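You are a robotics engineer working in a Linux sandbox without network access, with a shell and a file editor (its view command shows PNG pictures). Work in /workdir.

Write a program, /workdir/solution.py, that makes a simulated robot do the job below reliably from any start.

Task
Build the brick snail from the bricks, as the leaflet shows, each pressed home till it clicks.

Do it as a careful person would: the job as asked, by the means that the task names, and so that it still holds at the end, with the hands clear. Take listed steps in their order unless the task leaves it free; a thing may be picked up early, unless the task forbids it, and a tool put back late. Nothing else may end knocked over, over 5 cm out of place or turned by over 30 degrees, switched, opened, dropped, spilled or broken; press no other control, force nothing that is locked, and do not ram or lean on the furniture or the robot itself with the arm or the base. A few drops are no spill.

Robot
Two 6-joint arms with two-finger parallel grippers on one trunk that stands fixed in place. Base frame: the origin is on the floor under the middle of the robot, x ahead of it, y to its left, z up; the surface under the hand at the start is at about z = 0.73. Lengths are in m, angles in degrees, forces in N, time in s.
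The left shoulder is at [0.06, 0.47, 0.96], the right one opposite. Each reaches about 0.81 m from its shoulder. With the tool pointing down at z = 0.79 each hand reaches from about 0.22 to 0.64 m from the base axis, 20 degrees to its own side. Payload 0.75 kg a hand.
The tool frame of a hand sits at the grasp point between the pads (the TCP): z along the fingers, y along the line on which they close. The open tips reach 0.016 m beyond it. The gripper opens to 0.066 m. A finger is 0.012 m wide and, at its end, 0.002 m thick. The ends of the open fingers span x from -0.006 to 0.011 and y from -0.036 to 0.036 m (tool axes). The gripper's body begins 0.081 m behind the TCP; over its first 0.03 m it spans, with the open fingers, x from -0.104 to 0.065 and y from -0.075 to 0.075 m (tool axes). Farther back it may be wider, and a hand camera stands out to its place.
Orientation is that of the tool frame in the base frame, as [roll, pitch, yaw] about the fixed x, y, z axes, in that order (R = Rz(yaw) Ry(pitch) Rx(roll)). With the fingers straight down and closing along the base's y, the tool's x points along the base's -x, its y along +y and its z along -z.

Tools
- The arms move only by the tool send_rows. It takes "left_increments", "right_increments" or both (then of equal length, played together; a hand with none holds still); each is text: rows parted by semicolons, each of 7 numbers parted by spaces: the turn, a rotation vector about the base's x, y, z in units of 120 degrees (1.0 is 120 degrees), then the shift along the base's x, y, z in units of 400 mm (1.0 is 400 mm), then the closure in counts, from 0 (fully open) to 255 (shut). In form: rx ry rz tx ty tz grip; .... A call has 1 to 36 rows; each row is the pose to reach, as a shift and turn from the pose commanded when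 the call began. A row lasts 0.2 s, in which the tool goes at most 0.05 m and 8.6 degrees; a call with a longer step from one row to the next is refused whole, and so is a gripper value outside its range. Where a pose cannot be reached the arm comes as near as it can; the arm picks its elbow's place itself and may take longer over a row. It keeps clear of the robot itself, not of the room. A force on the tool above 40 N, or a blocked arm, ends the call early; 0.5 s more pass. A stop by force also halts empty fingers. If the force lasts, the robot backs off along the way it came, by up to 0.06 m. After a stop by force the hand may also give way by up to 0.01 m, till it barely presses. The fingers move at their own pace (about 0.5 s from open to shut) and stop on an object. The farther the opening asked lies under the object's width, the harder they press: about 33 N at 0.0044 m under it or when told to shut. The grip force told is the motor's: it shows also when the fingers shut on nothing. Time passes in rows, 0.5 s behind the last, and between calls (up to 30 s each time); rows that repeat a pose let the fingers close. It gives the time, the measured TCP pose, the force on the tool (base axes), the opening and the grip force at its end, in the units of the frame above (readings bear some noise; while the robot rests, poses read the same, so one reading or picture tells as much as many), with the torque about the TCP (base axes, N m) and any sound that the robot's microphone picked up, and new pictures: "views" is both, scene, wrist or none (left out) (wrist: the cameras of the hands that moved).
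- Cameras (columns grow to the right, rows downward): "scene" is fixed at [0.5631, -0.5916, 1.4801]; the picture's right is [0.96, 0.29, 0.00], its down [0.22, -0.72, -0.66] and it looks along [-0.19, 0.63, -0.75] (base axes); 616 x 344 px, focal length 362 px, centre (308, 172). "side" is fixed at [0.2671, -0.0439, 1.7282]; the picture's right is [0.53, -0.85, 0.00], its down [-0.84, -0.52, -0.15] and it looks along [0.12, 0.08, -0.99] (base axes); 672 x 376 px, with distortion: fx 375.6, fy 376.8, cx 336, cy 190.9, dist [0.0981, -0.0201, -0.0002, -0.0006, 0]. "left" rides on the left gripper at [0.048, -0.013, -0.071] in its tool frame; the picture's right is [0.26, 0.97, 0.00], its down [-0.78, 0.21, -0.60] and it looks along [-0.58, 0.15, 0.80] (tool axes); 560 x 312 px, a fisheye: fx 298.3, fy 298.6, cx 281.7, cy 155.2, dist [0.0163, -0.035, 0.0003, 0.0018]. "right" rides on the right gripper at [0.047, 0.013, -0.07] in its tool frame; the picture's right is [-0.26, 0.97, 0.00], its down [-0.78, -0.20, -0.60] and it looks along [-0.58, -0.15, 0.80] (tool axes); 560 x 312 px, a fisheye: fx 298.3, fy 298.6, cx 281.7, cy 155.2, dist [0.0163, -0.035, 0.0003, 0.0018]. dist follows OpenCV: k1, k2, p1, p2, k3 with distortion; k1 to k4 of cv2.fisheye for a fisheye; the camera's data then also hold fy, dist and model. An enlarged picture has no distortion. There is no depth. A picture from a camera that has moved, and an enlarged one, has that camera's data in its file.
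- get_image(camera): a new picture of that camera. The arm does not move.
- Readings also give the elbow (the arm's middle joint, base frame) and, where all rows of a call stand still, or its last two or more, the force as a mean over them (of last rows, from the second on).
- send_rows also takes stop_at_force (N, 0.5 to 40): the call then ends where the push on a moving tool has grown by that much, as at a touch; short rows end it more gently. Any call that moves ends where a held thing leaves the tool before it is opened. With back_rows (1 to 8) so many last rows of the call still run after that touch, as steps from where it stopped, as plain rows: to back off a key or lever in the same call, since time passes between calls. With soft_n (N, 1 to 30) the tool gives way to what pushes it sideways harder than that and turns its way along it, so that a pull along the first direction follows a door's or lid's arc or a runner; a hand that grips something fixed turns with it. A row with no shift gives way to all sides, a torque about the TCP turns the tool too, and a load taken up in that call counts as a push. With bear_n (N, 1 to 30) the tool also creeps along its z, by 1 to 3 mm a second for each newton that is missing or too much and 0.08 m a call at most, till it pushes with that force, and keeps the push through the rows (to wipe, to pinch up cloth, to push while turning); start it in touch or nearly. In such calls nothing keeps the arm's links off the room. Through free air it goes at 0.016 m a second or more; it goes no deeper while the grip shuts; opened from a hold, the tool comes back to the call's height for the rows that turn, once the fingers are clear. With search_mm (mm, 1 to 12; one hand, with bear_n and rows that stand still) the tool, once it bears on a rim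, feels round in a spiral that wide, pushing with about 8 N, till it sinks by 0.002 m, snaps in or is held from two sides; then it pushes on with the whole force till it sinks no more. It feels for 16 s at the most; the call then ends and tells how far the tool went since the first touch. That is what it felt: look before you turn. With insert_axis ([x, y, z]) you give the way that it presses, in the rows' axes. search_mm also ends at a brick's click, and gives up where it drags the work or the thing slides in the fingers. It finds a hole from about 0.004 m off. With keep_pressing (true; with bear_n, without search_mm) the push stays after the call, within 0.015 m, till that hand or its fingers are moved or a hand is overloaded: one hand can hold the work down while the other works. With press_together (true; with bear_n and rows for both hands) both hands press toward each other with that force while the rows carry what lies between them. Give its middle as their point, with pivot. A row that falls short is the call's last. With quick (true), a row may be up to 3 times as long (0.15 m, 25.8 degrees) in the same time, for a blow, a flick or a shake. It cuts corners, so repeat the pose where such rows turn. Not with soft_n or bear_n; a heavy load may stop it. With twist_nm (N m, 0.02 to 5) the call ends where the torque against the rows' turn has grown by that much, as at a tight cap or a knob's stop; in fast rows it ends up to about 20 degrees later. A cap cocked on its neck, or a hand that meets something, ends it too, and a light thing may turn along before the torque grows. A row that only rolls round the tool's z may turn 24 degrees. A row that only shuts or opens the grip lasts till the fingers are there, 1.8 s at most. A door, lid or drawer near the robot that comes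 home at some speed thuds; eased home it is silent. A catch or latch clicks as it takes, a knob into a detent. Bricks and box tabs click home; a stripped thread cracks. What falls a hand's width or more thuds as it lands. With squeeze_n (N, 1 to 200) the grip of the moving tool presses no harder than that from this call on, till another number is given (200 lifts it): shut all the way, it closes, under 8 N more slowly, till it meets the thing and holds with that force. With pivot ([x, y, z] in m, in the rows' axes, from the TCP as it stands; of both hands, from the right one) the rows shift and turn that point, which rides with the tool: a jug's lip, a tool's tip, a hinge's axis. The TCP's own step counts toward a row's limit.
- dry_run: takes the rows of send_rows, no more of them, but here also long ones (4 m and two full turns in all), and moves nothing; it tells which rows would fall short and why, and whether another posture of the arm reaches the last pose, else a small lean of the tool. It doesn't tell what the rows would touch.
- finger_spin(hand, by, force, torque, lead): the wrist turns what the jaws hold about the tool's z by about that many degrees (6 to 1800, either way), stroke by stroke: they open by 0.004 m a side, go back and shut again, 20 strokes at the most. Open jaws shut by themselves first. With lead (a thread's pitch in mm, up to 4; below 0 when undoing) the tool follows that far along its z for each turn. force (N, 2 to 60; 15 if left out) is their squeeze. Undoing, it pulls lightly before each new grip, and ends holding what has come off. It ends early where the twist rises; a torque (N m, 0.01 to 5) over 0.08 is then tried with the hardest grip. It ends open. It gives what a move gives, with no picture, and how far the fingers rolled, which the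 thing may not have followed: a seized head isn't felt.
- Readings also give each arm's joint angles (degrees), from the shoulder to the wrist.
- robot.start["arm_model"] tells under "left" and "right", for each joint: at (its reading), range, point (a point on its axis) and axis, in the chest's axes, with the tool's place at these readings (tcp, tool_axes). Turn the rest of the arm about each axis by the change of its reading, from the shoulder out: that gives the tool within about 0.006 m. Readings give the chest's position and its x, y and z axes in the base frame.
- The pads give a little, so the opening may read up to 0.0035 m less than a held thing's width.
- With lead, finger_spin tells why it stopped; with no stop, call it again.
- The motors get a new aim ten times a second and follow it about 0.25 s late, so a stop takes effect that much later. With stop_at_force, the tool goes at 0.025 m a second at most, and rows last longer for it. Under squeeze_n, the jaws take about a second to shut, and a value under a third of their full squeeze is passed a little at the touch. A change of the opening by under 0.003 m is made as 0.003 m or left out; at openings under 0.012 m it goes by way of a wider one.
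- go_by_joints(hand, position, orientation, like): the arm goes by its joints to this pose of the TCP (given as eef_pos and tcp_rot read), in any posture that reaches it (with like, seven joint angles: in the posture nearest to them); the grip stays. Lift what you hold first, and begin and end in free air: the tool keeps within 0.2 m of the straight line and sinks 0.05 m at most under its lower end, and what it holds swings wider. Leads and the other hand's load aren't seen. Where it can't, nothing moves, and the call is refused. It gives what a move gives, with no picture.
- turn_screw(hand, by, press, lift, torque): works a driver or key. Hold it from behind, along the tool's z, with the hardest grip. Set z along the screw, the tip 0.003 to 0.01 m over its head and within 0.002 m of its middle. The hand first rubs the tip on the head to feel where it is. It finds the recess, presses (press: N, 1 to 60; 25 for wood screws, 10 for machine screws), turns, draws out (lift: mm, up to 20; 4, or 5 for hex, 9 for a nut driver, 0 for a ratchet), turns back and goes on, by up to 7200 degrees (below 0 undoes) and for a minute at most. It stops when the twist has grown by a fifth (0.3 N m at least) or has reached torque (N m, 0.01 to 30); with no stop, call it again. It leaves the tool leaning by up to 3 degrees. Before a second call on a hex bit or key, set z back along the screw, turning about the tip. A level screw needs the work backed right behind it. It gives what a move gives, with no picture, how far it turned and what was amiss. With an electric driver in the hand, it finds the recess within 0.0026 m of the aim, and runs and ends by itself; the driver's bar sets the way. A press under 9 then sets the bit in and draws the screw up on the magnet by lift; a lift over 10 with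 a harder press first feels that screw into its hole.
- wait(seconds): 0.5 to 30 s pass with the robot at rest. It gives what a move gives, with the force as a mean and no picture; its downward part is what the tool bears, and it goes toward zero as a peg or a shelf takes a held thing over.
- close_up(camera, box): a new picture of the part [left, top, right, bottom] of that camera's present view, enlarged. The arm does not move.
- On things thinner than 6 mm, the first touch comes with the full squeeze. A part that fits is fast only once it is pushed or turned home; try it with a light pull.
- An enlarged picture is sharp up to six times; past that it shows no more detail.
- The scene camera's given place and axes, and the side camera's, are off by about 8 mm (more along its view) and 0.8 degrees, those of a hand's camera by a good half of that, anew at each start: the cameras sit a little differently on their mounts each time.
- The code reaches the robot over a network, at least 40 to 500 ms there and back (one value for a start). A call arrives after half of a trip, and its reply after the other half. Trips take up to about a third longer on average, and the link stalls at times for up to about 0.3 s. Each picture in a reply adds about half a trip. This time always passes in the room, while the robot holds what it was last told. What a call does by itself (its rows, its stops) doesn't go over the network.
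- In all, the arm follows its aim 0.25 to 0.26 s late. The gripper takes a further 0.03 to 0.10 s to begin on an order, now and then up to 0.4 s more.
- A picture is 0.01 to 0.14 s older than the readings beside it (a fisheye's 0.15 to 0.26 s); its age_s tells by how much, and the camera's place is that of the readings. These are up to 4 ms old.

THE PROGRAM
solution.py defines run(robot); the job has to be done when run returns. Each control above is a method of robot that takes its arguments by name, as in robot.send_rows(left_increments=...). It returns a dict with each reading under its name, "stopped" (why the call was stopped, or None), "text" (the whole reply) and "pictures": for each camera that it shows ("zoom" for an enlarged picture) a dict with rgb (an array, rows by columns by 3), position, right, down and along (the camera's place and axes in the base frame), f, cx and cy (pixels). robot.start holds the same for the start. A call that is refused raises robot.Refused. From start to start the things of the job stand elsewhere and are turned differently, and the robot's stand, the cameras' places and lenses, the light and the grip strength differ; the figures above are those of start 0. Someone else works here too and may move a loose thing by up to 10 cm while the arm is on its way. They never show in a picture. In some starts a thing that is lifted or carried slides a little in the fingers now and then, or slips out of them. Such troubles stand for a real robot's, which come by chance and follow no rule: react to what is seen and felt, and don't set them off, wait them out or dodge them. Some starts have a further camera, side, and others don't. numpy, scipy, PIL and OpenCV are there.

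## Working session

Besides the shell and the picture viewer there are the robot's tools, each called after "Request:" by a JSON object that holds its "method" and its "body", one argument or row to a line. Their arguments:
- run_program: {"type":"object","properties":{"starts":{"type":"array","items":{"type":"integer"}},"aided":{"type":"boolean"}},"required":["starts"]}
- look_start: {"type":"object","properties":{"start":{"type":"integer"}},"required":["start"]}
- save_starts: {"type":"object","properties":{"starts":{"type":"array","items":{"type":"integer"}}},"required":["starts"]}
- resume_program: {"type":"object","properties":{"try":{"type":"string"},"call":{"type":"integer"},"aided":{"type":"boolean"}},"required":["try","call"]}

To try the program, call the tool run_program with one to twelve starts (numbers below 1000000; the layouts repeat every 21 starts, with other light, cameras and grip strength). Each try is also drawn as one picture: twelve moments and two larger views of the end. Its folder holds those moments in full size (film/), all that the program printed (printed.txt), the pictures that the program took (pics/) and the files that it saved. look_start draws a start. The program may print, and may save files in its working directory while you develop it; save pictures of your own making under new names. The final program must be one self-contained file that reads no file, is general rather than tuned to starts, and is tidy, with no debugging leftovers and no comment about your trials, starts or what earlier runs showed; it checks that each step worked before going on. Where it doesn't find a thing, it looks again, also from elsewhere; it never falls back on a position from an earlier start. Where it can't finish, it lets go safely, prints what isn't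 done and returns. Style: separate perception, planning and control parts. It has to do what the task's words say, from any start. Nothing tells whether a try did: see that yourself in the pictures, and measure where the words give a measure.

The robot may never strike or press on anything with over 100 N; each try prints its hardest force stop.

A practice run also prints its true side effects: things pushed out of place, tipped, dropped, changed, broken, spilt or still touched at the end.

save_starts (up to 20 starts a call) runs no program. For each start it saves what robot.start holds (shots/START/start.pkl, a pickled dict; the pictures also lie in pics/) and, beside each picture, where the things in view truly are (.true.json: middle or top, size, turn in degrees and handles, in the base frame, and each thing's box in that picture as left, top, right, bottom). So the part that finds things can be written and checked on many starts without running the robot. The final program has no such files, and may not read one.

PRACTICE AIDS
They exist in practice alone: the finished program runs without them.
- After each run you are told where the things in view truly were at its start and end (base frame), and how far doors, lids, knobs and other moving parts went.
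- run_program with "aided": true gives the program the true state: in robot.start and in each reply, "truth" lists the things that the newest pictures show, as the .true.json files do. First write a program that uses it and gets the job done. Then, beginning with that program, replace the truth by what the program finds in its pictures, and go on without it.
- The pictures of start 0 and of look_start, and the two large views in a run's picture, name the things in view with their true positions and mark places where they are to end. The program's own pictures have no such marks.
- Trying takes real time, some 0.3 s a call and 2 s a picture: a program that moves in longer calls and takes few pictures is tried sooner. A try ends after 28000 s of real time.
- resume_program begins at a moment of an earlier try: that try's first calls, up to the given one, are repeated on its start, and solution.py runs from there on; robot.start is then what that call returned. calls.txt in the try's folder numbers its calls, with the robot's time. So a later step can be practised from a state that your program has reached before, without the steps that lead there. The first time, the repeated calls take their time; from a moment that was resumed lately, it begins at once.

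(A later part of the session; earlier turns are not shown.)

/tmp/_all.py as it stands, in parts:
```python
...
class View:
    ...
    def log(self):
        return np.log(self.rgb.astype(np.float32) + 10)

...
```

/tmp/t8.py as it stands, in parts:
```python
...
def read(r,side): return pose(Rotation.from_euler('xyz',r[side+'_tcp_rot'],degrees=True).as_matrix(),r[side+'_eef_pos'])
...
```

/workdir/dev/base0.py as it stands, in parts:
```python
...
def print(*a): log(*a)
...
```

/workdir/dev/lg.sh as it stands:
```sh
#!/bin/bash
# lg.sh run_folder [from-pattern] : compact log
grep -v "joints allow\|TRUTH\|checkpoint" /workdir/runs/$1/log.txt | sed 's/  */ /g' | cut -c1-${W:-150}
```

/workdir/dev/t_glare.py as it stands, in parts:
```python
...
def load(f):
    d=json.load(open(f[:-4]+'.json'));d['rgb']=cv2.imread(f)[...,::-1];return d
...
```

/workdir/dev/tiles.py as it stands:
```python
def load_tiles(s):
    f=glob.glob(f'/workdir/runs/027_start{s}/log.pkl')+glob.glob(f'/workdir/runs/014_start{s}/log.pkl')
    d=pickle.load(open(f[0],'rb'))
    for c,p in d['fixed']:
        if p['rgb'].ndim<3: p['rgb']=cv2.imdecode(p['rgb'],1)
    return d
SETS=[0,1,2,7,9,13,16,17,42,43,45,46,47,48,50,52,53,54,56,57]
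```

View /tmp/m.png

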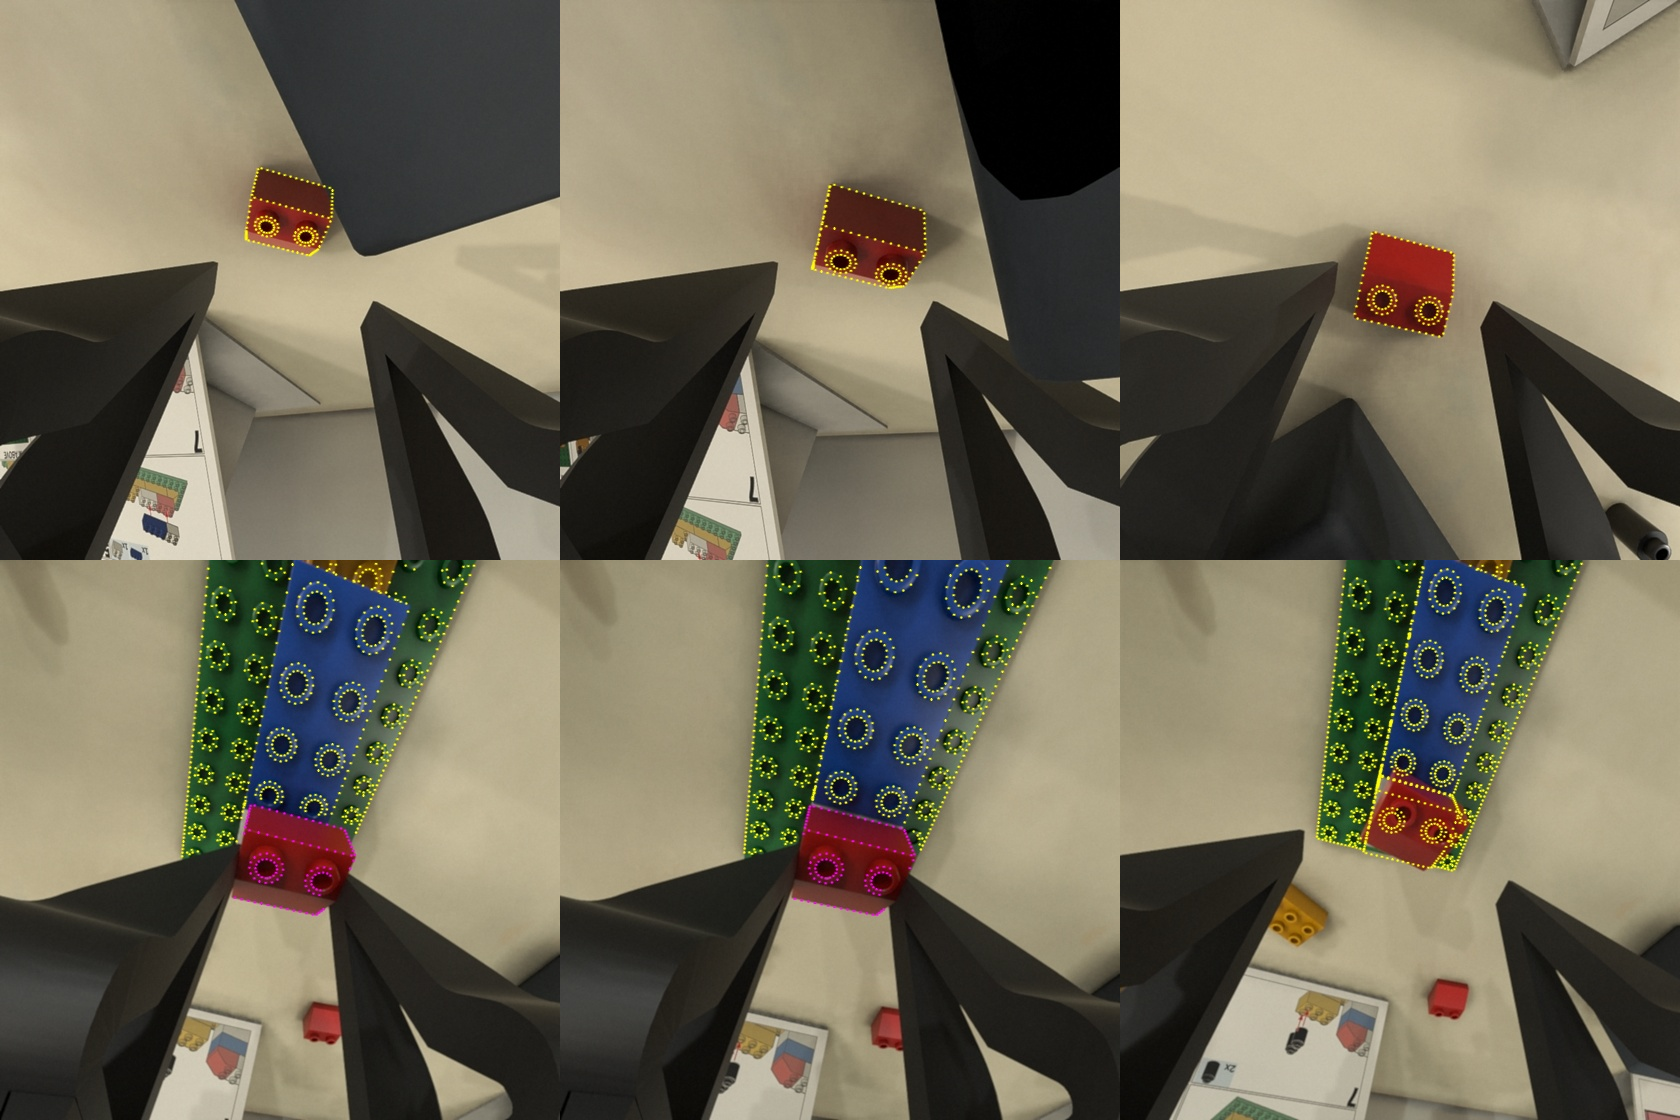

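View /workdir/runs/030_start1/v107_top.jpg

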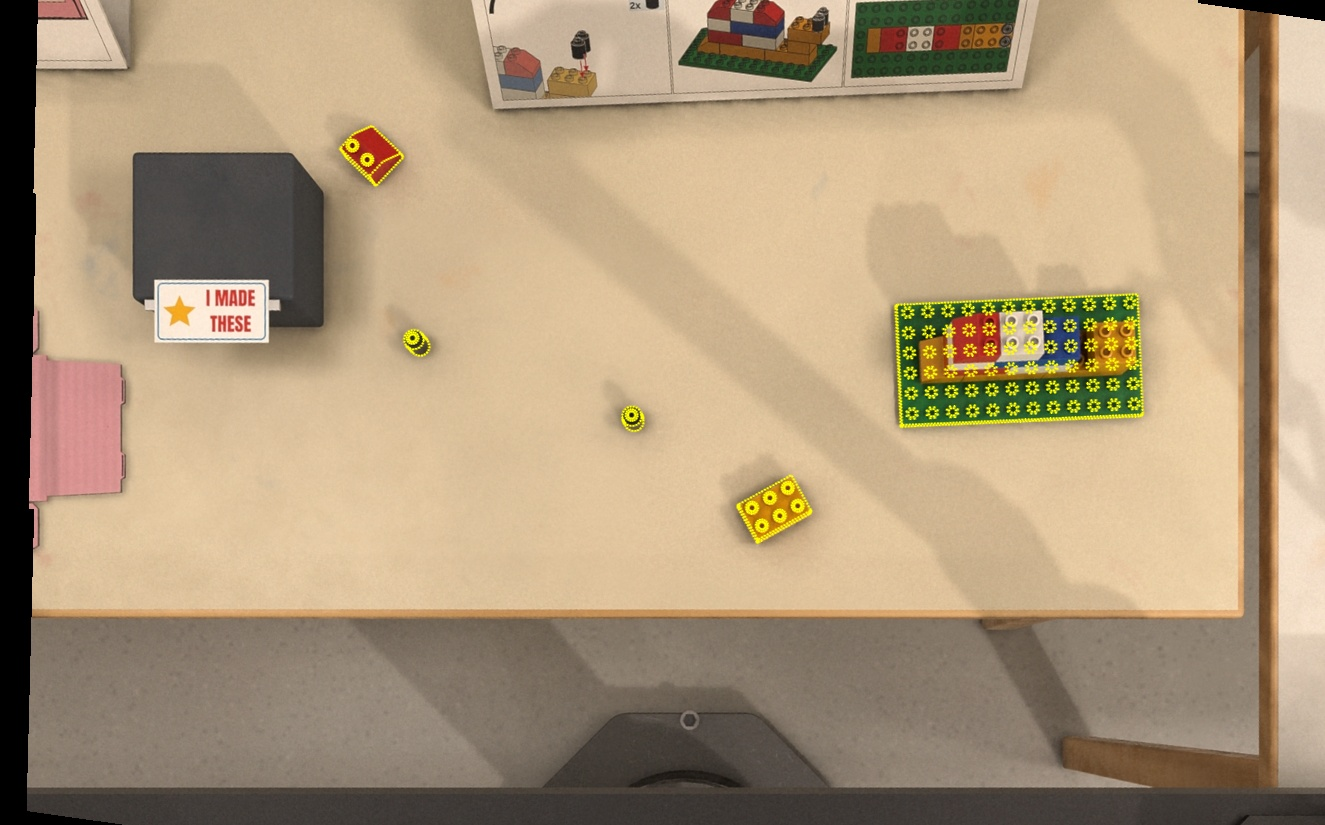

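```bash
cd /workdir && grep -h "SETBACK" runs/02[0-9]_*/log.txt runs/030_*/log.txt | cut -c1-90 | sed 's/\(yellow\|red\|white\|blue\|black\) \(2x. \)\?//' | sort | uniq -c | sort -rn; echo; python3 - <<'E'
import glob,re
for f in sorted(glob.glob('/workdir/runs/0[23]*/log.txt')):
    L=open(f).read().splitlines()
    big=[]
    for i,l in enumerate(L):
        m=re.match(r'\s+held (\S+) n\d+ \[(.*)\|(.*)\]',l)
        if m:
            t=[float(x) for x in m[2].split()];r=[float(x) for x in m[3].split()]
            if max(map(abs,t))>2 or max(map(abs,r))>3: big.append((i,m[1],t,r))
    if big: print(f.split('/')[3],big[:6])
E
echo; python3 -c "
import json
for t in json.load(open('/workdir/shots/1/pics/000_side.true.json')) if True else []: print(t if isinstance(t,str) else {k:t[k] for k in t if k!='box'})
" 2>&1 | cut -c1-220 | head -30; ls shots/1 shots/1/pics
```

```text
     20 SETBACK the fingers do not get down to the brick
     12 SETBACK the brick is not where it was seen
      9 SETBACK the right arm was stopped: it cannot reach that far
      8 SETBACK the slope is not where it was seen
      8 SETBACK the plate is not where it was seen
      8 SETBACK no loose brick is to be seen
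      7 SETBACK the left arm was stopped: it cannot reach that far
      6 SETBACK the fingers do not get down to the slope
      3 SETBACK the brick does not find its studs
      2 SETBACK the left arm was stopped: stopped in row 5 (left hand): the force on the tool pass
      1 SETBACK the slope has not stayed on its place
      1 SETBACK the slope does not find its studs
      1 SETBACK the round is not where it was seen
      1 SETBACK the right arm was stopped: stopped in row 12 (right hand): the held thing left the
      1 SETBACK the left arm was stopped: stopped in row 6 (left hand): the force on the tool pass
      1 SETBACK the green plate is not where it was seen
      1 SETBACK the green 2x12 plate is not where it was seen
      1 SETBACK the fingers do not get down to the round
      1 SETBACK the fingers do not get down to the green 2x12 plate

022_start13 [(168, '0.67', [-0.2, -1.8, -0.6], [8.9, 0.2, -1.0])]
022_start9 [(28, '0.77', [-0.4, 0.2, -2.1], [0.4, 0.6, 0.1]), (88, '0.78', [-0.5, 0.0, -2.5], [-0.2, -0.6, 0.5]), (135, '0.67', [-0.6, -0.1, -3.1], [-0.1, -0.0, 0.1])]
023_start13 [(94, '0.63', [-0.8, 0.4, -3.2], [-1.1, -0.7, 0.0]), (128, '0.59', [-1.0, 0.0, -1.0], [0.2, -4.9, -0.1]), (134, '0.71', [-1.2, 0.1, -2.3], [0.1, -7.9, -0.1])]
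026_start10 [(97, '0.71', [6.5, -0.4, 5.1], [1.5, 19.0, -4.1]), (103, '0.73', [4.7, -0.0, 2.1], [0.1, 9.4, -0.1])]
026_start12 [(414, '0.76', [-0.0, -0.1, -2.2], [0.2, -0.2, 0.2]), (648, '0.72', [0.1, -0.2, -2.1], [0.7, -0.1, 0.3])]
026_start3 [(532, '0.70', [-0.1, 0.1, 3.5], [-0.4, -1.2, -0.2]), (747, '0.72', [-0.9, 0.1, -2.1], [1.1, -0.2, -0.2])]
026_start4 [(84, '0.58', [0.2, 0.7, 3.9], [-1.1, -1.5, -1.5])]
026_start6 [(85, '0.63', [0.2, -0.2, -4.0], [-0.3, -0.2, -0.3]), (96, '0.68', [-0.1, 0.1, -2.2], [-0.5, 0.3, -0.0]), (126, '0.70', [0.8, -0.3, -3.3], [0.1, 0.1, -0.3])]
026_start9 [(73, '0.76', [1.6, 0.2, -4.2], [0.4, -0.1, 0.0]), (147, '0.68', [0.6, -0.1, -2.8], [-0.2, 0.2, -0.1]), (165, '0.71', [1.3, 0.1, -3.4], [0.6, -0.1, -0.1]), (203, '0.78', [0.9, 0.3, -2.2], [0.4, 0.0, 0.0]), (243, '0.71', [0.7, -0.1, -2.3], [-0.3, -0.1, 0.4]), (261, '0.83', [0.9, 0.2, -3.5], [0.1, -0.3, 0.1])]
028_start0 [(85, '0.72', [-0.2, -2.2, -0.9], [9.5, -0.1, -0.7])]
028_start1 [(559, '0.74', [-0.5, -0.0, 4.5], [-0.0, 0.6, -0.0]), (1675, '0.71', [-0.0, 0.2, 3.4], [-0.1, -1.3, -0.0]), (1689, '0.74', [0.2, 0.0, 2.9], [-0.0, -1.1, -0.0]), (2135, '0.61', [0.2, 0.0, 4.3], [0.0, -0.6, 0.2]), (2140, '0.61', [0.1, 0.0, 3.4], [-0.1, -0.3, 0.0])]
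028_start3 [(176, '0.56', [-0.2, -0.1, 2.1], [0.5, -1.0, 0.3])]
030_start0 [(71, '0.73', [-0.2, -2.3, -0.9], [9.9, 0.6, -0.0])]
030_start1 [(274, '0.72', [0.3, 0.3, 3.9], [-0.4, -0.7, -0.5]), (290, '0.61', [-0.3, -0.0, -2.3], [0.1, -0.1, -0.1])]
030_start10 [(227, '0.60', [-0.9, -0.2, -2.2], [0.6, -0.1, 0.3])]
030_start11 [(116, '0.73', [-2.3, -0.1, -4.4], [0.7, -0.4, 0.1]), (679, '0.57', [0.0, -0.1, 3.0], [0.3, 0.4, -0.0])]
030_start3 [(326, '0.74', [0.9, -0.1, 2.6], [0.3, 1.4, 0.2]), (342, '0.72', [0.3, -0.1, 2.5], [0.1, -0.1, -0.2]), (593, '0.66', [0.1, 0.0, 2.5], [0.1, -0.4, -0.1])]
030_start4 [(323, '0.72', [-0.2, 0.2, 2.1], [-0.6, -0.7, -0.2]), (407, '0.70', [0.1, -0.1, 2.4], [0.1, 0.1, -0.2]), (440, '0.63', [2.3, 0.1, 3.8], [-0.2, 1.6, -0.0])]

time_s
things
shots/1:
pics
start.pkl

shots/1/pics:
000_left.json
000_left.png
000_left.true.json
000_right.json
000_right.png
000_right.true.json
000_scene.json
000_scene.png
000_scene.true.json
000_side.json
000_side.png
000_side.true.json
```

```bash
cd /workdir && python3 - <<'E'
import glob,re
for f in sorted(glob.glob('/workdir/runs/02[5-9]*/log.txt')+glob.glob('/workdir/runs/03*/log.txt')):
    L=open(f).read().splitlines()
    for i,l in enumerate(L):
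        if (' SET ' in l and 'click' not in l) or 'HANGS' in l:
            rel=[x.split('REL')[1] for x in L[max(0,i-8):i] if 'REL [' in x]
            nxt=[]
            for x in L[i+1:i+40]:
                if '=====' in x: break
                if 'push' in x: nxt.append('p'+x.split()[1][:4])
                elif 'SOUND' in x: nxt.append(x.split()[-1])
                elif 'misfit' in x: nxt.append('mis:'+re.sub(' +',' ',x.split('[')[1])[:16])
                elif 'TOP' in x: nxt.append('TOP')
            print(f.split('/')[3],re.sub(' +',' ',l)[:34],[re.sub(' +',' ',r)[:17] for r in rel],' '.join(nxt))
E
```

```text
025_start13  SET black round attempts 2  [' [ -0.6 0.2 3.6 |', ' [ 0.1 0.2 2.1 | '] p3.0 p4.2 click p5.4 p0 mis: -0.1 0.1 -0.1 |
025_start13  SET black round attempts 2  [' [ 0.1 0.6 2.0 | ', ' [ 0.2 0.4 1.7 | '] p3.0 click p4.2 p0 mis: -0.0 0.0 -0.1 | mis: 0.2 -0.2 2.2 |  mis: 0.0 -0.0 -0.0 | mis: 0.0 0.0 -0.0 |  mis: 0.0 -0.0 -0.0 | mis: 0.2 -0.0 0.9 |  mis: -0.0 -0.0 -0.0  mis: -0.0 0.0 1.1 |  mis: 0.0 -0.0 -0.0 | mis: 0.0 -0.0 -0.0 | mis: 0.0 -0.0 -0.0 | mis: -0.0 0.0 -0.3 | mis: -0.2 0.2 -0.3 | mis: -0.2 0.0 0.5 |  mis: -0.1 -0.0 -0.1  p22.4 p27.2 TOP p32.0 p0
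026_start12  SET black round attempts 5  [' [ -0.3 -0.2 3.1 ', ' [ 0.4 -0.1 2.6 |'] p3.0 p4.2 p5.4 click p6.60 p0 mis: 0.2 0.3 1.0 | -
026_start12  SET black round attempts 2  [' [ -0.3 -0.7 3.4 ', ' [ 0.5 -0.3 2.3 |'] p3.0 p4.2 click p5.4 p0 mis: -0.2 0.0 0.7 |  p12.6 p15.3 p18.0 p0
026_start9  SET black round attempts 5  [' [ -1.2 -0.3 2.7 ', ' [ 0.1 0.1 1.6 | '] click p3.0 p0 mis: -0.0 -0.2 0.8 |
026_start9  SET black round attempts 3  [' [ 0.4 -0.4 2.7 |', ' [ 0.1 0.1 2.7 | '] p3.0 p4.2 click p5.4 p0 mis: -0.0 0.0 0.3 |  p12.6 p15.3 p18.0 p0
028_start0  SET black round attempts 3  [' [ 0.2 0.4 3.6 | ', ' [ 0.4 -1.1 2.4 |'] p3.0 p4.2 p5.4 p6.60 p7.80 p9.0 p10.2 p11.4 p12.6 p13.8 p15.0 p0 mis: -0.1 -0.1 -0.6  p3.0 p4.2 p5.4 p6.60 p7.80 p9.0 p10.2 p11.4 p12.6 p13.8 p15.0 p0 TOP
028_start0  SET black round attempts 1  [' [ 0.7 -0.9 2.7 |', ' [ 0.6 -0.7 2.6 |'] p3.0 p4.2 p5.4 p6.60 p7.80 p9.0 p10.2 p11.4 p12.6 p13.8 pop p15.0 thud p0
028_start1  SET yellow 2x4 brick attempts 23  [' [ 0.7 -0.6 3.9 |', ' [ 0.0 0.1 0.8 | '] p20 p23 p0 mis: 0.2 0.1 1.0 | 1 p20 p0 TOP mis: 0.2 0.2 0.9 | 1
028_start1  SET white 2x3 brick attempts 5  [' [ -0.3 0.1 4.3 |', ' [ 0.0 -0.3 0.5 |'] click p20 p0 mis: 0.1 -0.3 0.5 | 
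028_start10  SET yellow 2x4 brick attempts 2  [' [ -0.5 -0.5 4.1 ', ' [ -0.1 0.1 2.7 |'] p20 click p23 p0 mis: 0.1 0.0 0.3 | 0
028_start3  HANGS [' [ 0.1 0.5 3.8 | '] p0 mis: 0.0 0.0 0.1 | -
028_start3  SET yellow 2x3 brick attempts 2  [' [ -0.0 -0.6 4.2 ', ' [ 0.1 0.0 0.3 | '] p20 click p23 p0 mis: 0.2 -0.1 0.5 | 
028_start3  SET black round attempts 4  [' [ 0.1 0.7 3.3 | ', ' [ -0.3 0.2 3.1 |'] p3.0 p4.2 p5.4 p6.60 p7.80 p9.0 p10.2 p11.4 p12.6 p13.8 p15.0 p0 mis: 0.1 0.1 1.7 | - p3.0 p4.2 p5.4 p6.60 p7.80 p9.0 p10.2 p11.4 pop p12.6 p0
028_start3  SET black round attempts 3  [' [ -0.6 -0.1 3.4 ', ' [ -0.1 0.5 2.9 |'] p3.0 p4.2 p5.4 p6.60 p7.80 p9.0 p10.2 p11.4 p12.6 p13.8 p15.0 p0 mis: -0.0 -0.0 1.4 | p3.0 p4.2 p5.4 p6.60 p7.80 p9.0 p10.2 p11.4 p12.6 p13.8 p15.0 p0 TOP
030_start1  HANGS [' [ -0.8 -0.1 4.5 '] p0 mis: 0.2 -0.1 0.5 | 
030_start1  HANGS [' [ -0.1 -0.9 4.2 '] p0 mis: -0.1 0.1 -0.0 |
030_start11  SET black round attempts 3  [' [ 0.3 0.6 2.9 | '] mis: -0.2 0.1 1.0 |  click p2.0 p0 TOP mis: -0.2 0.1 1.1 |  p18 p0
030_start19  SET yellow 2x4 brick attempts 2  [' [ -0.1 0.0 0.4 |'] click p20 p0 mis: 0.0 -0.0 0.3 | 
030_start19  SET yellow 2x4 brick attempts 1  [' [ -0.9 0.1 4.3 |', ' [ -0.1 0.1 1.7 |'] p20 click p23 p0 mis: 0.1 0.0 0.2 | -
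030_start3  SET yellow 2x4 brick attempts 1  [' [ 1.0 0.1 4.7 | ', ' [ 0.0 0.0 2.3 | '] click p20 p0 mis: 0.1 -0.1 0.2 | 
030_start3  HANGS [' [ -0.1 -0.9 4.1 '] p20 click p23 p0 mis: 0.1 -0.1 0.2 | 
030_start3  SET black round attempts 1  [' [ 0.5 -0.4 2.6 |'] mis: -0.1 0.1 1.2 |  click p2.0 p0 TOP mis: -0.2 0.2 1.7 |  p18 p0
030_start4  SET yellow 2x4 brick attempts 1  [' [ -0.4 0.7 4.0 |', ' [ -0.1 -0.0 2.6 '] click p20 p0 mis: -0.0 0.0 0.2 | 
030_start4  HANGS [' [ 0.2 -0.7 4.0 |'] p0 mis: 0.2 0.0 0.4 | 0
030_start4  SET red 2x2 slope attempts 2  [' [ 0.5 -0.2 2.9 |', ' [ 0.3 0.1 3.0 | '] p20 p23 p26 p0 mis: 0.2 -0.0 -1.6 |
030_start6  SET yellow 2x4 brick attempts 1  [' [ -0.2 -0.1 3.4 ', ' [ -0.1 0.2 2.7 |'] click p20 p0 mis: 0.1 0.1 0.3 | 0
```

```bash
cd /workdir && ls runs/030_start1 | grep -v "jpg\|pkl"; grep -n -B8 -A6 "held thing left" runs/028_start1/log.txt | cut -c1-200 | sed 's/  */ /g' | head -40; python3 -c "
import json
d=json.load(open('/workdir/shots/1/pics/000_side.true.json'))
for t in d['things']:
    if 'brick' not in t['name']: print({k:t[k] for k in t if k!='box'})
" 2>&1 | cut -c1-320 | head -30
```

```text
calls.txt
film
film.png
log.txt
pics
printed.txt
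solution.py
62- sight plate 12 rise 0 0.80 0.87 n953 [ 6.5 -2.9 1.1 | -0.1 -0.7 -0.7]
63- pic 7 locate
64- go [ -0.9 -0.8 0.9 | -0.1 0.9 0.3] t 110 w 0.0304 [-0.64, 0.12, 1.56] sync [-0.484 -1.204 1.087]
65- sight plate 12 rise 0 0.80 0.86 n726 [ 0.2 0.1 0.1 | 0.0 -0.1 0.1]
66- pic 8 locate
67- go [ -1.0 -1.1 -0.7 | -0.1 0.6 0.1] t 112 w 0.0304 [1.65, 1.04, 1.91] sync [-0.453 -0.41 1.152]
68- go [ -1.7 -0.5 1.0 | 0.0 0.7 0.0] t 114 w 0.0304 [0.74, 0.3, 2.52] sync [-0.634 -0.364 1.017]
69- shut 0.0244 33.6
70: TEXT stopped in row 12 (right hand): the held thing left the tool; the commanded pose is now the measured one
71: STOPPED stopped in row 12 (right hand): the held thing left the tool; the commanded pose is now the measured one [-3.7, -1.1, -0.6] [-3.587 -5.013 5.895 -0.015 -3.182 -3.699] [-0.112 -1.947 
72:SETBACK the right arm was stopped: stopped in row 12 (right hand): the held thing left the tool; the commanded pose is now the measured one
73- go [ -5.5 -2.3 -4.8 | -0.6 1.5 -0.0] t 121 w 0.0039 [2.86, 1.07, -3.54] sync [1.061 0.686 1.907]
74- go [ -6.4 -2.6 -6.6 | -0.4 1.2 0.4] t 125 w 0.0039 [3.92, 0.83, 0.08] sync [0.497 1.542 1.325]
75- go [ -9.3 6.7 -10.2 | 1.4 1.0 0.4] t 128 w 0.0039 [-0.93, 3.12, -1.47] sync [ 0.253 1.496 -1.647]
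76- plate? 0.23 -146 [ 0.768 -0.187 0.736]
77- plate? 0.23 -146 [ 0.768 -0.187 0.736]
78- plate? 0.79 641 [ 0.545 -0.202 0.731]
{'name': 'green base plate', 'centre': [0.568, -0.123, 0.735], 'size': [0.192, 0.096, 0.011], 'yaw': 92.0, 'tilt': 0, 'foot_top_z': [0.73, 0.741]}
```

```bash
cd /workdir && python3 -c "
import cv2,numpy as np
ims=[]
for s in range(20):
    i=cv2.imread(f'shots/{s}/pics/000_scene.png');i=cv2.resize(i,(462,258),interpolation=cv2.INTER_AREA);cv2.putText(i,str(s),(5,20),0,.7,(0,0,255),2);ims.append(i)
cv2.imwrite('/tmp/m.png',np.vstack([np.hstack(ims[k:k+4]) for k in range(0,20,4)]))"
```

```text
(no output)
```

View /tmp/m.png

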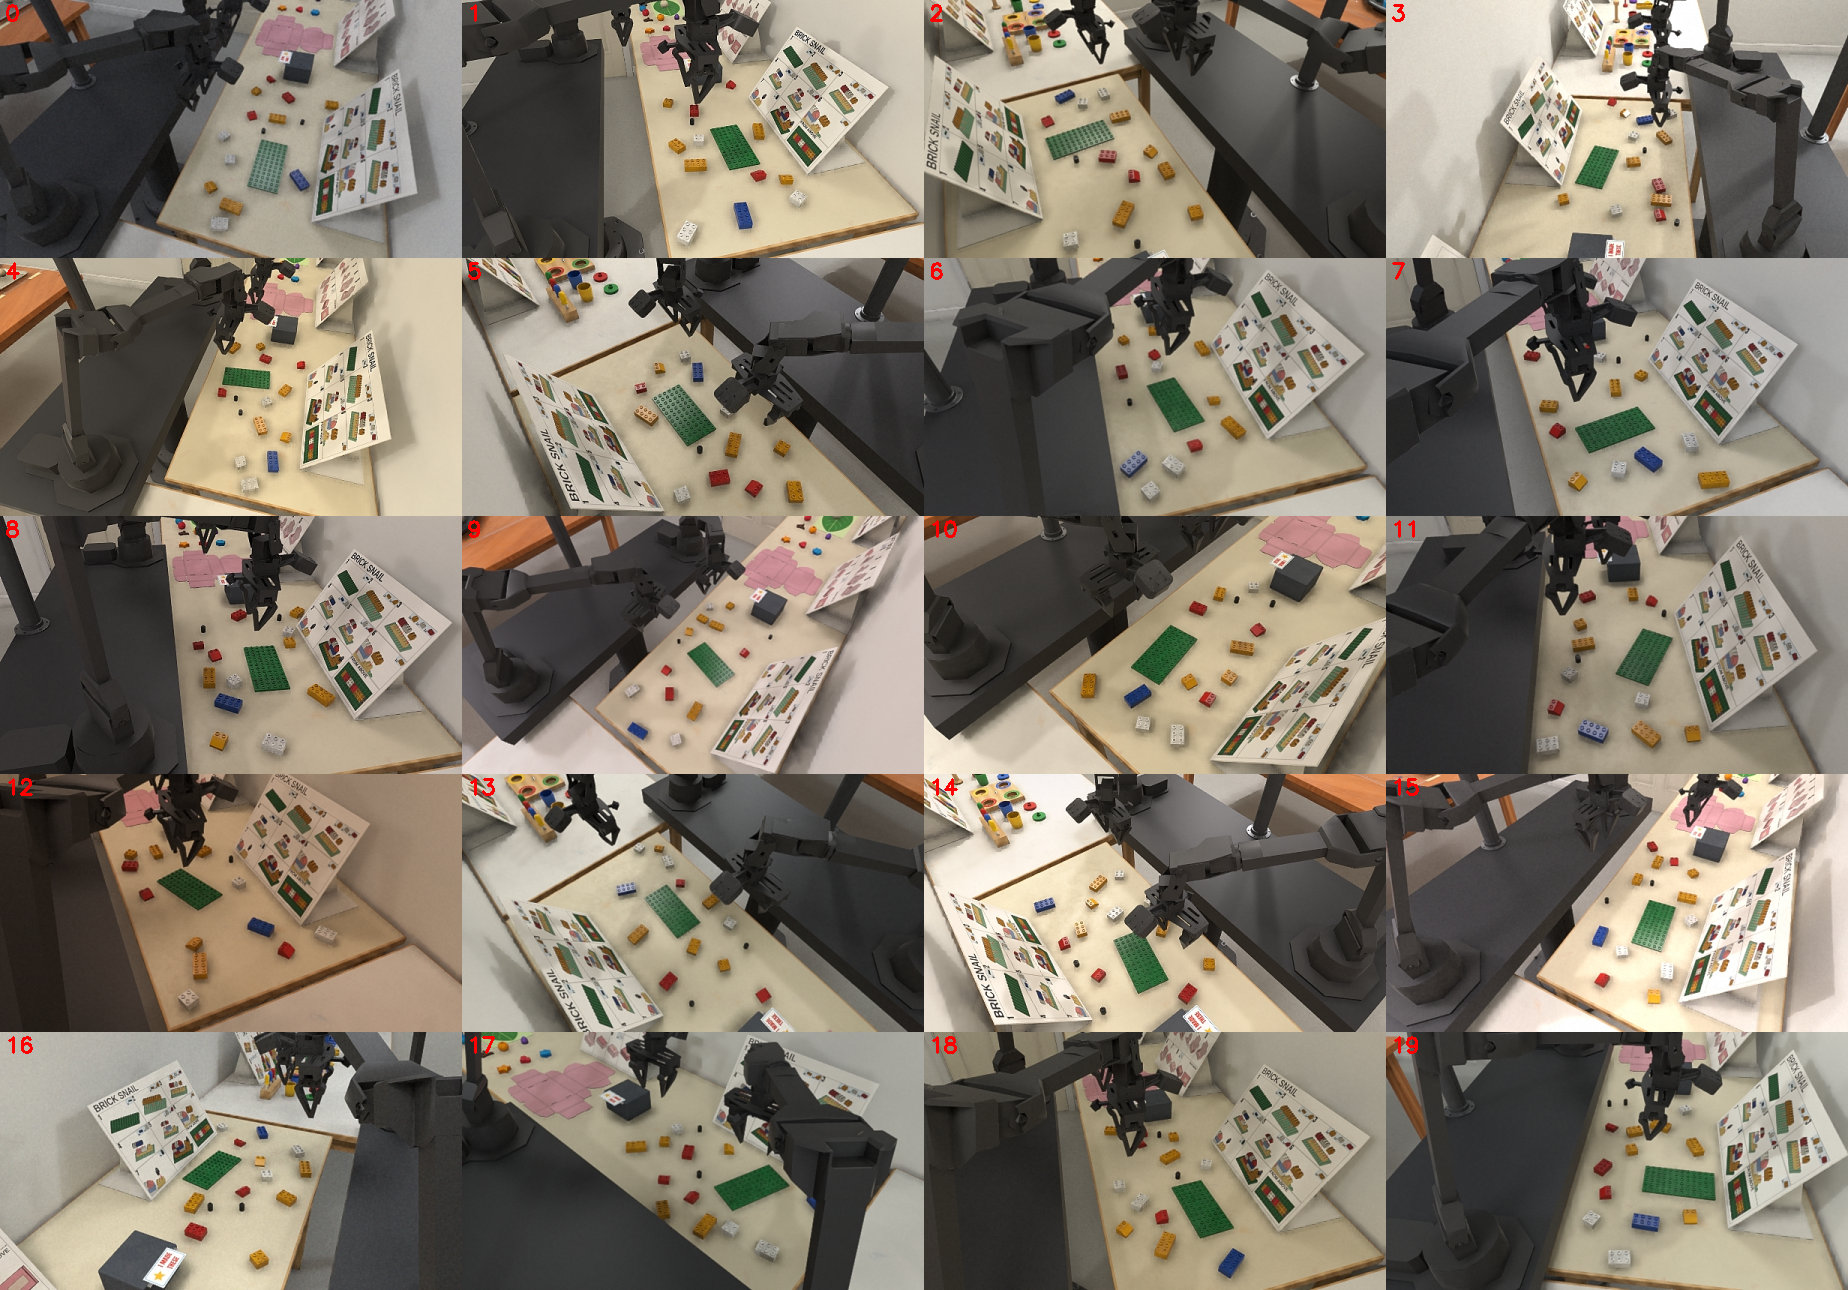

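```bash
cd /workdir && cat dev/t_det.py | head -40; ls /tmp/F_*.pkl | head -30; ls runs | tr '\n' ' ' | cut -c1-2500; cat dev/simplan.py
```

```text
exec(open('/workdir/dev/lib.py').read());exec(open('/workdir/dev/tiles.py').read())
if os.environ.get('GL'): GLARE=float(os.environ['GL'])
for s in map(int,sys.argv[1].split(',')) if sys.argv[1]!='all' else SETS:
    d=load_tiles(s);T=[t for t in d['truth'] if kind_of(t['name'])]
    for cam in sys.argv[2].split(','):
        t0=time.time();top=from_above([View(p) for c,p in d['fixed'] if c==cam]);find_parts.all.clear();F=find_parts(top,PLATE.alone)
        pickle.dump([(KINDS.index(f.kind),*f[1:]) for f in F] if (KINDS:=[TWO,THREE,FOUR,SLOPE,ROUND,PLATE]) else 0,open(f'/tmp/F_{s}_{cam}.pkl','wb'))
        P=allot(F,LEAFLET,[])+[Piece('green',PLATE,f.pose) for f in F if f.kind is PLATE]
        miss=[];errs=[];used=[]
        for t in T:
            tp=true_pose(t);k=kind_of(t['name']);m=[p for p in P if p.kind is k and p.colour==t['name'].split()[0] and apart(p.pose,tp)<.045 and (not k.symmetry or abs(wrap(yaw_of(p.pose)-yaw_of(tp),k.symmetry))<5*DEG)]
            if not m: miss.append(t['name']);continue
            errs.append(apart(m[0].pose,tp));used.append(m[0].pose)
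        good=[f.score for f in F if any(f.pose is u for u in used)]
        rej=sorted([(round(float(f.score),2),round(float(f.stud_score),2),k.form) for _,k,f in find_parts.all if f.score<.53 or f.stud_score<.4])[-2:]
        print(s,cam,'tested',len(find_parts.all),'maxerr %.0f'%(max(errs)/MM),'min %.2f'%min(good),'rej',rej,'MISS' if miss else '',*miss,*['EXTRA %s %.2f %s'%(f.kind.form,f.score,f.pose[:2,3]) for f in F if not any(f.pose is u for u in used)],'%.0fs'%(time.time()-t0),flush=True)
/tmp/F_0_scene.pkl
/tmp/F_0_side.pkl
/tmp/F_13_scene.pkl
/tmp/F_13_side.pkl
/tmp/F_16_scene.pkl
/tmp/F_16_side.pkl
/tmp/F_17_scene.pkl
/tmp/F_17_side.pkl
/tmp/F_1_scene.pkl
/tmp/F_1_side.pkl
/tmp/F_2_scene.pkl
/tmp/F_2_side.pkl
/tmp/F_42_scene.pkl
/tmp/F_42_side.pkl
/tmp/F_43_scene.pkl
/tmp/F_43_side.pkl
/tmp/F_45_scene.pkl
/tmp/F_45_side.pkl
/tmp/F_46_scene.pkl
/tmp/F_46_side.pkl
/tmp/F_47_scene.pkl
/tmp/F_47_side.pkl
/tmp/F_48_scene.pkl
/tmp/F_48_side.pkl
/tmp/F_50_scene.pkl
/tmp/F_50_side.pkl
/tmp/F_52_scene.pkl
/tmp/F_52_side.pkl
/tmp/F_53_scene.pkl
/tmp/F_53_side.pkl
002_start0 003_start7 004_start8 005_start8 006_start8 007_start13 007_start3 007_start8 008_start13 009_start3 010_start12 010_start13 011_start12 011_start8 012_start12 012_start8 013_start8 014_start0 014_start1 014_start13 014_start16 014_start17 014_start2 014_start7 014_start9 016_start0 016_start1 017_start8 018_start8 018_start9 019_start12 019_start13 019_start3 020_start12 021_start12 021_start3 022_start12 022_start13 022_start3 022_start9 023_start13 024_start13 025_start13 026_start10 026_start12 026_start3 026_start4 026_start6 026_start9 027_start42 027_start43 027_start45 027_start46 027_start47 027_start48 027_start50 027_start52 027_start53 027_start54 027_start56 027_start57 028_start0 028_start1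 028_start10 028_start3 028_start4 028_start6 029_start4 030_start0 030_start1 030_start10 030_start11 030_start19 030_start3 030_start4 030_start6 
exec(open("/workdir/dev/lib.py").read());exec(open('/workdir/dev/tiles.py').read())
KINDS=[TWO,THREE,FOUR,SLOPE,ROUND,PLATE];d=pickle.load(open('/workdir/shots/0/start.pkl','rb'))
C=[Chain(d['arm_model'][s],shift(0,0,.96)) for s in('left','right')]
def get_layout(s):
    d=load_tiles(s);top=from_above([View(p) for c,p in d['fixed'] if c=='side'])
    F,F2=([Sighting(KINDS[f[0]],*f[1:]) for f in pickle.load(open(f'/tmp/F_{s}_{cam}.pkl','rb'))] for cam in('side','scene'))
    if len(F)<15: F=merged(F,F2)
    L=Layout();L.take_in(Census([f.pose for f in F if f.kind is PLATE][0],allot(F,LEAFLET,[]),Ground(top,F)));return L
if __name__=='__main__':
  for s in map(int,sys.argv[1:]) if len(sys.argv)>1 else SETS:
    t0=time.time();L=get_layout(s);site=plan_site(C,L);out=[]
    if not site: print(s,'NO SITE');continue
    b,L.plate.pose,goal=site;out.append('%s %s'%('LR'[C.index(b)],np.round(difference(goal,L.plate.pose)[[0,1,5]]/[MM,MM,DEG])))
    def relay(p,keep=()):
        plan=plan_relay(C,b,L,p,keep)
        if plan:
            c,g,tg=plan;p.pose=tg;out.append('%s%.1f@%d'%('LR'[C.index(c)],g.cost,np.arccos(-g.tool[2,2])/DEG));return True
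        can=any(g.cost<RISKY for c in C for g in grasps(c,L,p))
        dr=None if can else plan_drag(C,L,p)
        if dr: p.pose=shift(*dr.move)@p.pose;out.append('DRAG%s%s@%d'%('LR'[C.index(dr.chain)],np.round(dr.move[:2]/MM),np.arccos(-dr.tool[2,2])/DEG));return True
        w=plan_making_way(C,b,L,p,keep)
        if w: out.append('WAY');return relay(*w)
        out.append('FAIL-'+str(p)+str([len(grasps(c,L,p)) for c in C]));cv2.imwrite('/tmp/fail_%d.png'%s,draw_layout(L,str(p),900));return False
    if goal is not L.plate.pose:
        for p in in_the_way(L,goal): relay(p,sweep(L.plate.pose,goal))
        out.append('plate%d'%len(grasps(b,L,L.plate)));L.plate.pose=goal
    for place in LEAFLET:
        for k in range(5):
            o=[(building_grasp(b,L,p,place),p) for p in L.loose if p.matches(place)]
            g,p=min(o,key=lambda o:o[0].cost if o[0] else 1e9)
            if g or not relay(p): break
        out.append(('(%.1f)'%g.cost if g.cost>1.5 else '.') if g else 'NONE');L.loose.remove(p);L.built.append(place)
    print(s,s%21,' '.join(out),'%.0fs'%(time.time()-t0),flush=True)
```

```bash
cd /workdir && python3 -c "
import cv2,numpy as np
ims=[]
for s,box in ((16,(110,240,270,344)),(10,(420,20,580,124)),(17,(140,40,300,144)),(15,(350,40,510,144)),(0,(320,40,480,144)),(3,(200,240,360,344))):
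    i=cv2.imread(f'shots/{s}/pics/000_scene.png')[box[1]:box[3],box[0]:box[2]];i=cv2.resize(i,None,fx=3.5,fy=3.5,interpolation=cv2.INTER_CUBIC);ims.append(i)
cv2.imwrite('/tmp/m.png',np.vstack([np.hstack(ims[k:k+3]) for k in range(0,6,3)]))"
```

```text
(no output)
```

View /tmp/m.png

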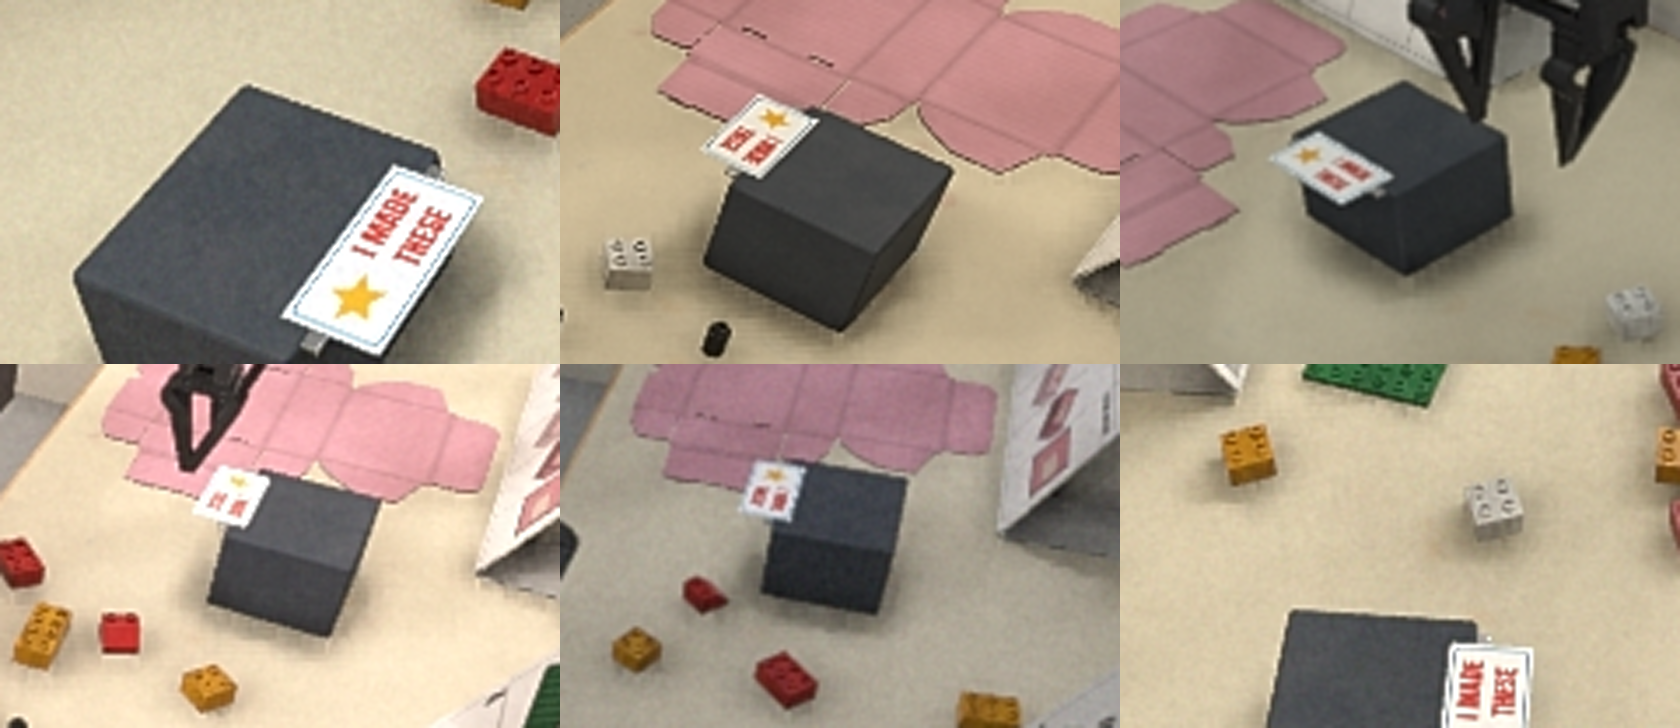

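```bash
cd /workdir && W=150 dev/lg.sh 030_start4 | sed -n '961,972p'; for s in 10 11; do W=230 dev/lg.sh 030_start$s | grep -B7 -A1 "STOPPED" | cut -c1-230; done; ls runs/030_start4 | grep lost
```

```text
===== red 2x2 slope
SITE [ 0.06 -0.47 0.96] [ -45.0 -45.0 0.0 | 0.0 0.0 -15.0]
DRAG yellow 2x3 brick [ 0.55 -0.009] [ 0.016 -0.089 0. ] lean [ 0.339 -0.367]
 go [ -0.9 -0.5 0.0 | -0.1 0.5 -0.3] t 1643 w 0.0659 [-2.88, -0.79, -1.29] sync [-0.453 -0.284 -0.444]
 go [ -2.3 -0.1 0.2 | 0.2 0.3 -0.3] t 1649 w 0.0659 [-3.91, -3.87, 3.73] sync [-1.013 0.247 -1.256]
 sight brick 3 rise 0 0.38 0.48 n312 [ 20.3 8.5 5.1 | -0.0 -0.4 -0.6]
 sight brick 3 rise 0 0.39 0.49 n312 [ 20.4 8.5 5.0 | -0.1 -0.3 -0.5]
 sight brick 3 rise 0.006 0.39 0.49 n312 [ 20.4 8.5 4.9 | -0.1 -0.3 -0.5]
 sight brick 3 rise -0.006 0.29 0.44 n312 [ -12.6 -20.6 -7.6 | -0.4 -1.0 -0.6]
 pic 152 lost
SETBACK the yellow 2x3 brick is not where it was seen
 go [ 0.8 -1.1 0.6 | -0.2 -0.4 -0.0] t 1655 w 0.0659 [3.67, 1.08, 0.19] sync [0.325 0.244 1.039]
===== yellow 2x3 brick
 go [ 1.2 -0.5 2.7 | -0.0 -0.6 -0.1] t 746 w 0.066 [4.65, 0.81, 0.48] sync [0.18 0.042 1.514]
RELAY yellow 2x3 brick [0.33 0.222] left 1.55 0.0636 lean [-0. -0.5]
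 go [ 0.5 -0.6 0.7 | -0.5 0.1 0.1] t 755 w 0.0634 [-0.57, 0.06, 2.38] sync [-0.695 0.139 -0.57 ]
 sight brick 3 rise 0 0.83 0.90 n256 [ 1.1 4.6 -1.0 | 0.8 -0.1 0.3]
 pic 77 locate
 TEXT left hand out of reach, approached as far as the arm can: row 3 (row 3: the arm would meet the robot's body; short by 0.018 m and 1.0 degrees)
 STOPPED None [-0.6, -1.2, 2.2] [-0.132 2.908 -0.182 -3.071 -1.281 3.417] [-0.023 -0.596 -0.178 0.094 0.131 -0.08 ]
SETBACK the left arm was stopped: it cannot reach that far
===== blue 2x4 brick
 go [ 0.1 -1.1 0.7 | -0.1 -0.2 -0.2] t 547 w 0.0659 [5.0, -1.1, 0.37] sync [0.432 0.229 1.587]
RELAY blue 2x4 brick [ 0.309 -0.167] right 1.12 0.0476 lean [-0.423 0. ]
 go [ -0.8 0.8 -1.3 | 0.0 0.1 -0.2] t 554 w 0.0474 [-1.55, -3.19, 1.82] sync [-0.495 -0.191 -1.217]
 sight brick 4 rise 0 0.82 0.89 n332 [ -7.9 -0.8 -4.1 | 0.3 0.1 0.2]
 pic 55 locate
 TEXT right hand out of reach, approached as far as the arm can: row 2 (row 2: the arm would meet the robot's body; short by 0.007 m and 0.0 degrees)
 STOPPED None [0.9, 0.9, 2.3] [ 0.576 2.733 0.78 -1.811 -3.027 2.526] [ 0.002 -0.754 -0.157 0.175 -0.054 -0.078]
SETBACK the right arm was stopped: it cannot reach that far
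v099_lost.jpg
v101_lost.jpg
v103_lost.jpg
v105_lost.jpg
v152_lost.jpg
v165_lost.jpg
v178_lost.jpg
v191_lost.jpg
```

```bash
cd /workdir && cat dev/e_body.py; cat dev/mk.sh; cat runs/029_start4/printed.txt | head -40; python3 -c "
import cv2,numpy as np
cv2.imwrite('/tmp/m.png',np.hstack([cv2.imread('runs/030_start4/v152_lost.jpg'),cv2.imread('runs/030_start4/v099_lost.jpg'),cv2.imread('runs/030_start4/v101_lost.jpg')]))"
```

```text
def run(robot):
    job=Job(robot);hand=job.hands[1];chain=hand.chain
    def jump(frame):
        rpy=Rotation.from_matrix(frame[:3,:3]).as_euler('xyz',degrees=True)
        r=robot.go_by_joints(hand='right',position=frame[:3,3].tolist(),orientation=rpy.tolist())
        hand._note(r);hand.aim=chain.solve(frame);log(r['text'][:900])
        log('aim-q',(hand.aim-hand.joints)/DEG,'sag',hand.give.sag(hand.joints)/DEG,'play',hand.give.play(hand.joints)/DEG,'felt',(hand._felt_aim()-hand.aim)/DEG)
    job.hands[0].park()
    for f in (hand.ready,raised(hand.ready,0.03),hand.ready,shift(0.15,0.1,-0.05)@hand.ready,shift(0.15,0.1,-0.045)@hand.ready,shift(0.0,0.15,-0.05)@hand.ready):
        jump(f)
        for d in (1,-1,1):
            hand._send([hand.aim+d*np.array([2,2,2,3,3,3])*DEG])
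            log('   ',d,(hand.aim-hand.joints)/DEG)
    out=[];first=True
    here=chain.forward(hand.aim)
    for y,z,lean,yaw in itertools.product((-0.3,-0.1,0.05,0.16),(0.757,0.81,0.86),(0,25),range(0,360,40)):
        def at(x):
            b=np.arctan2(y+0.47,x-0.06)
            return flat_pose(x,y,z,b)@pose(turn((0,-lean*DEG,0)))@flat_pose(0,0,0,yaw*DEG)@DOWN
        xs=np.arange(0.33,0.16,-0.006)
        if not within_reach(chain,at(0.30)): continue
        first_pose=at(xs[0]);qs=np.linspace(hand.aim,chain.solve(raised(first_pose,0.05)),5)[1:]
        frames=[chain.forward(q) for q in qs]+[at(x) for x in xs]
        rows=';'.join(' '.join('%.6f'%v for v in np.r_[s[3:]/(120*DEG),s[:3]/0.4])+' 0' for s in (difference(f,here) for f in frames))
        try: r=robot.dry_run(right_increments=rows)
        except robot.Refused as e: log('refused',e);continue
        if first: log(r['text']);first=False
        out.append((y,z,lean,yaw,frames,r['text']))
    pickle.dump(out,open('body.pkl','wb'))
#!/bin/bash
# usage: mk.sh [extra files]  -> solution.py = sources + debug helpers + extras ; mk.sh final -> clean
cd /workdir
if [ "$1" = final ]; then cat src/[a-y]_*.py | grep -v '#D$' > solution.py; else cat src/[a-y]_*.py dev/dbg.py "$@" > solution.py; fi
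python3 -m py_compile solution.py && echo built
```

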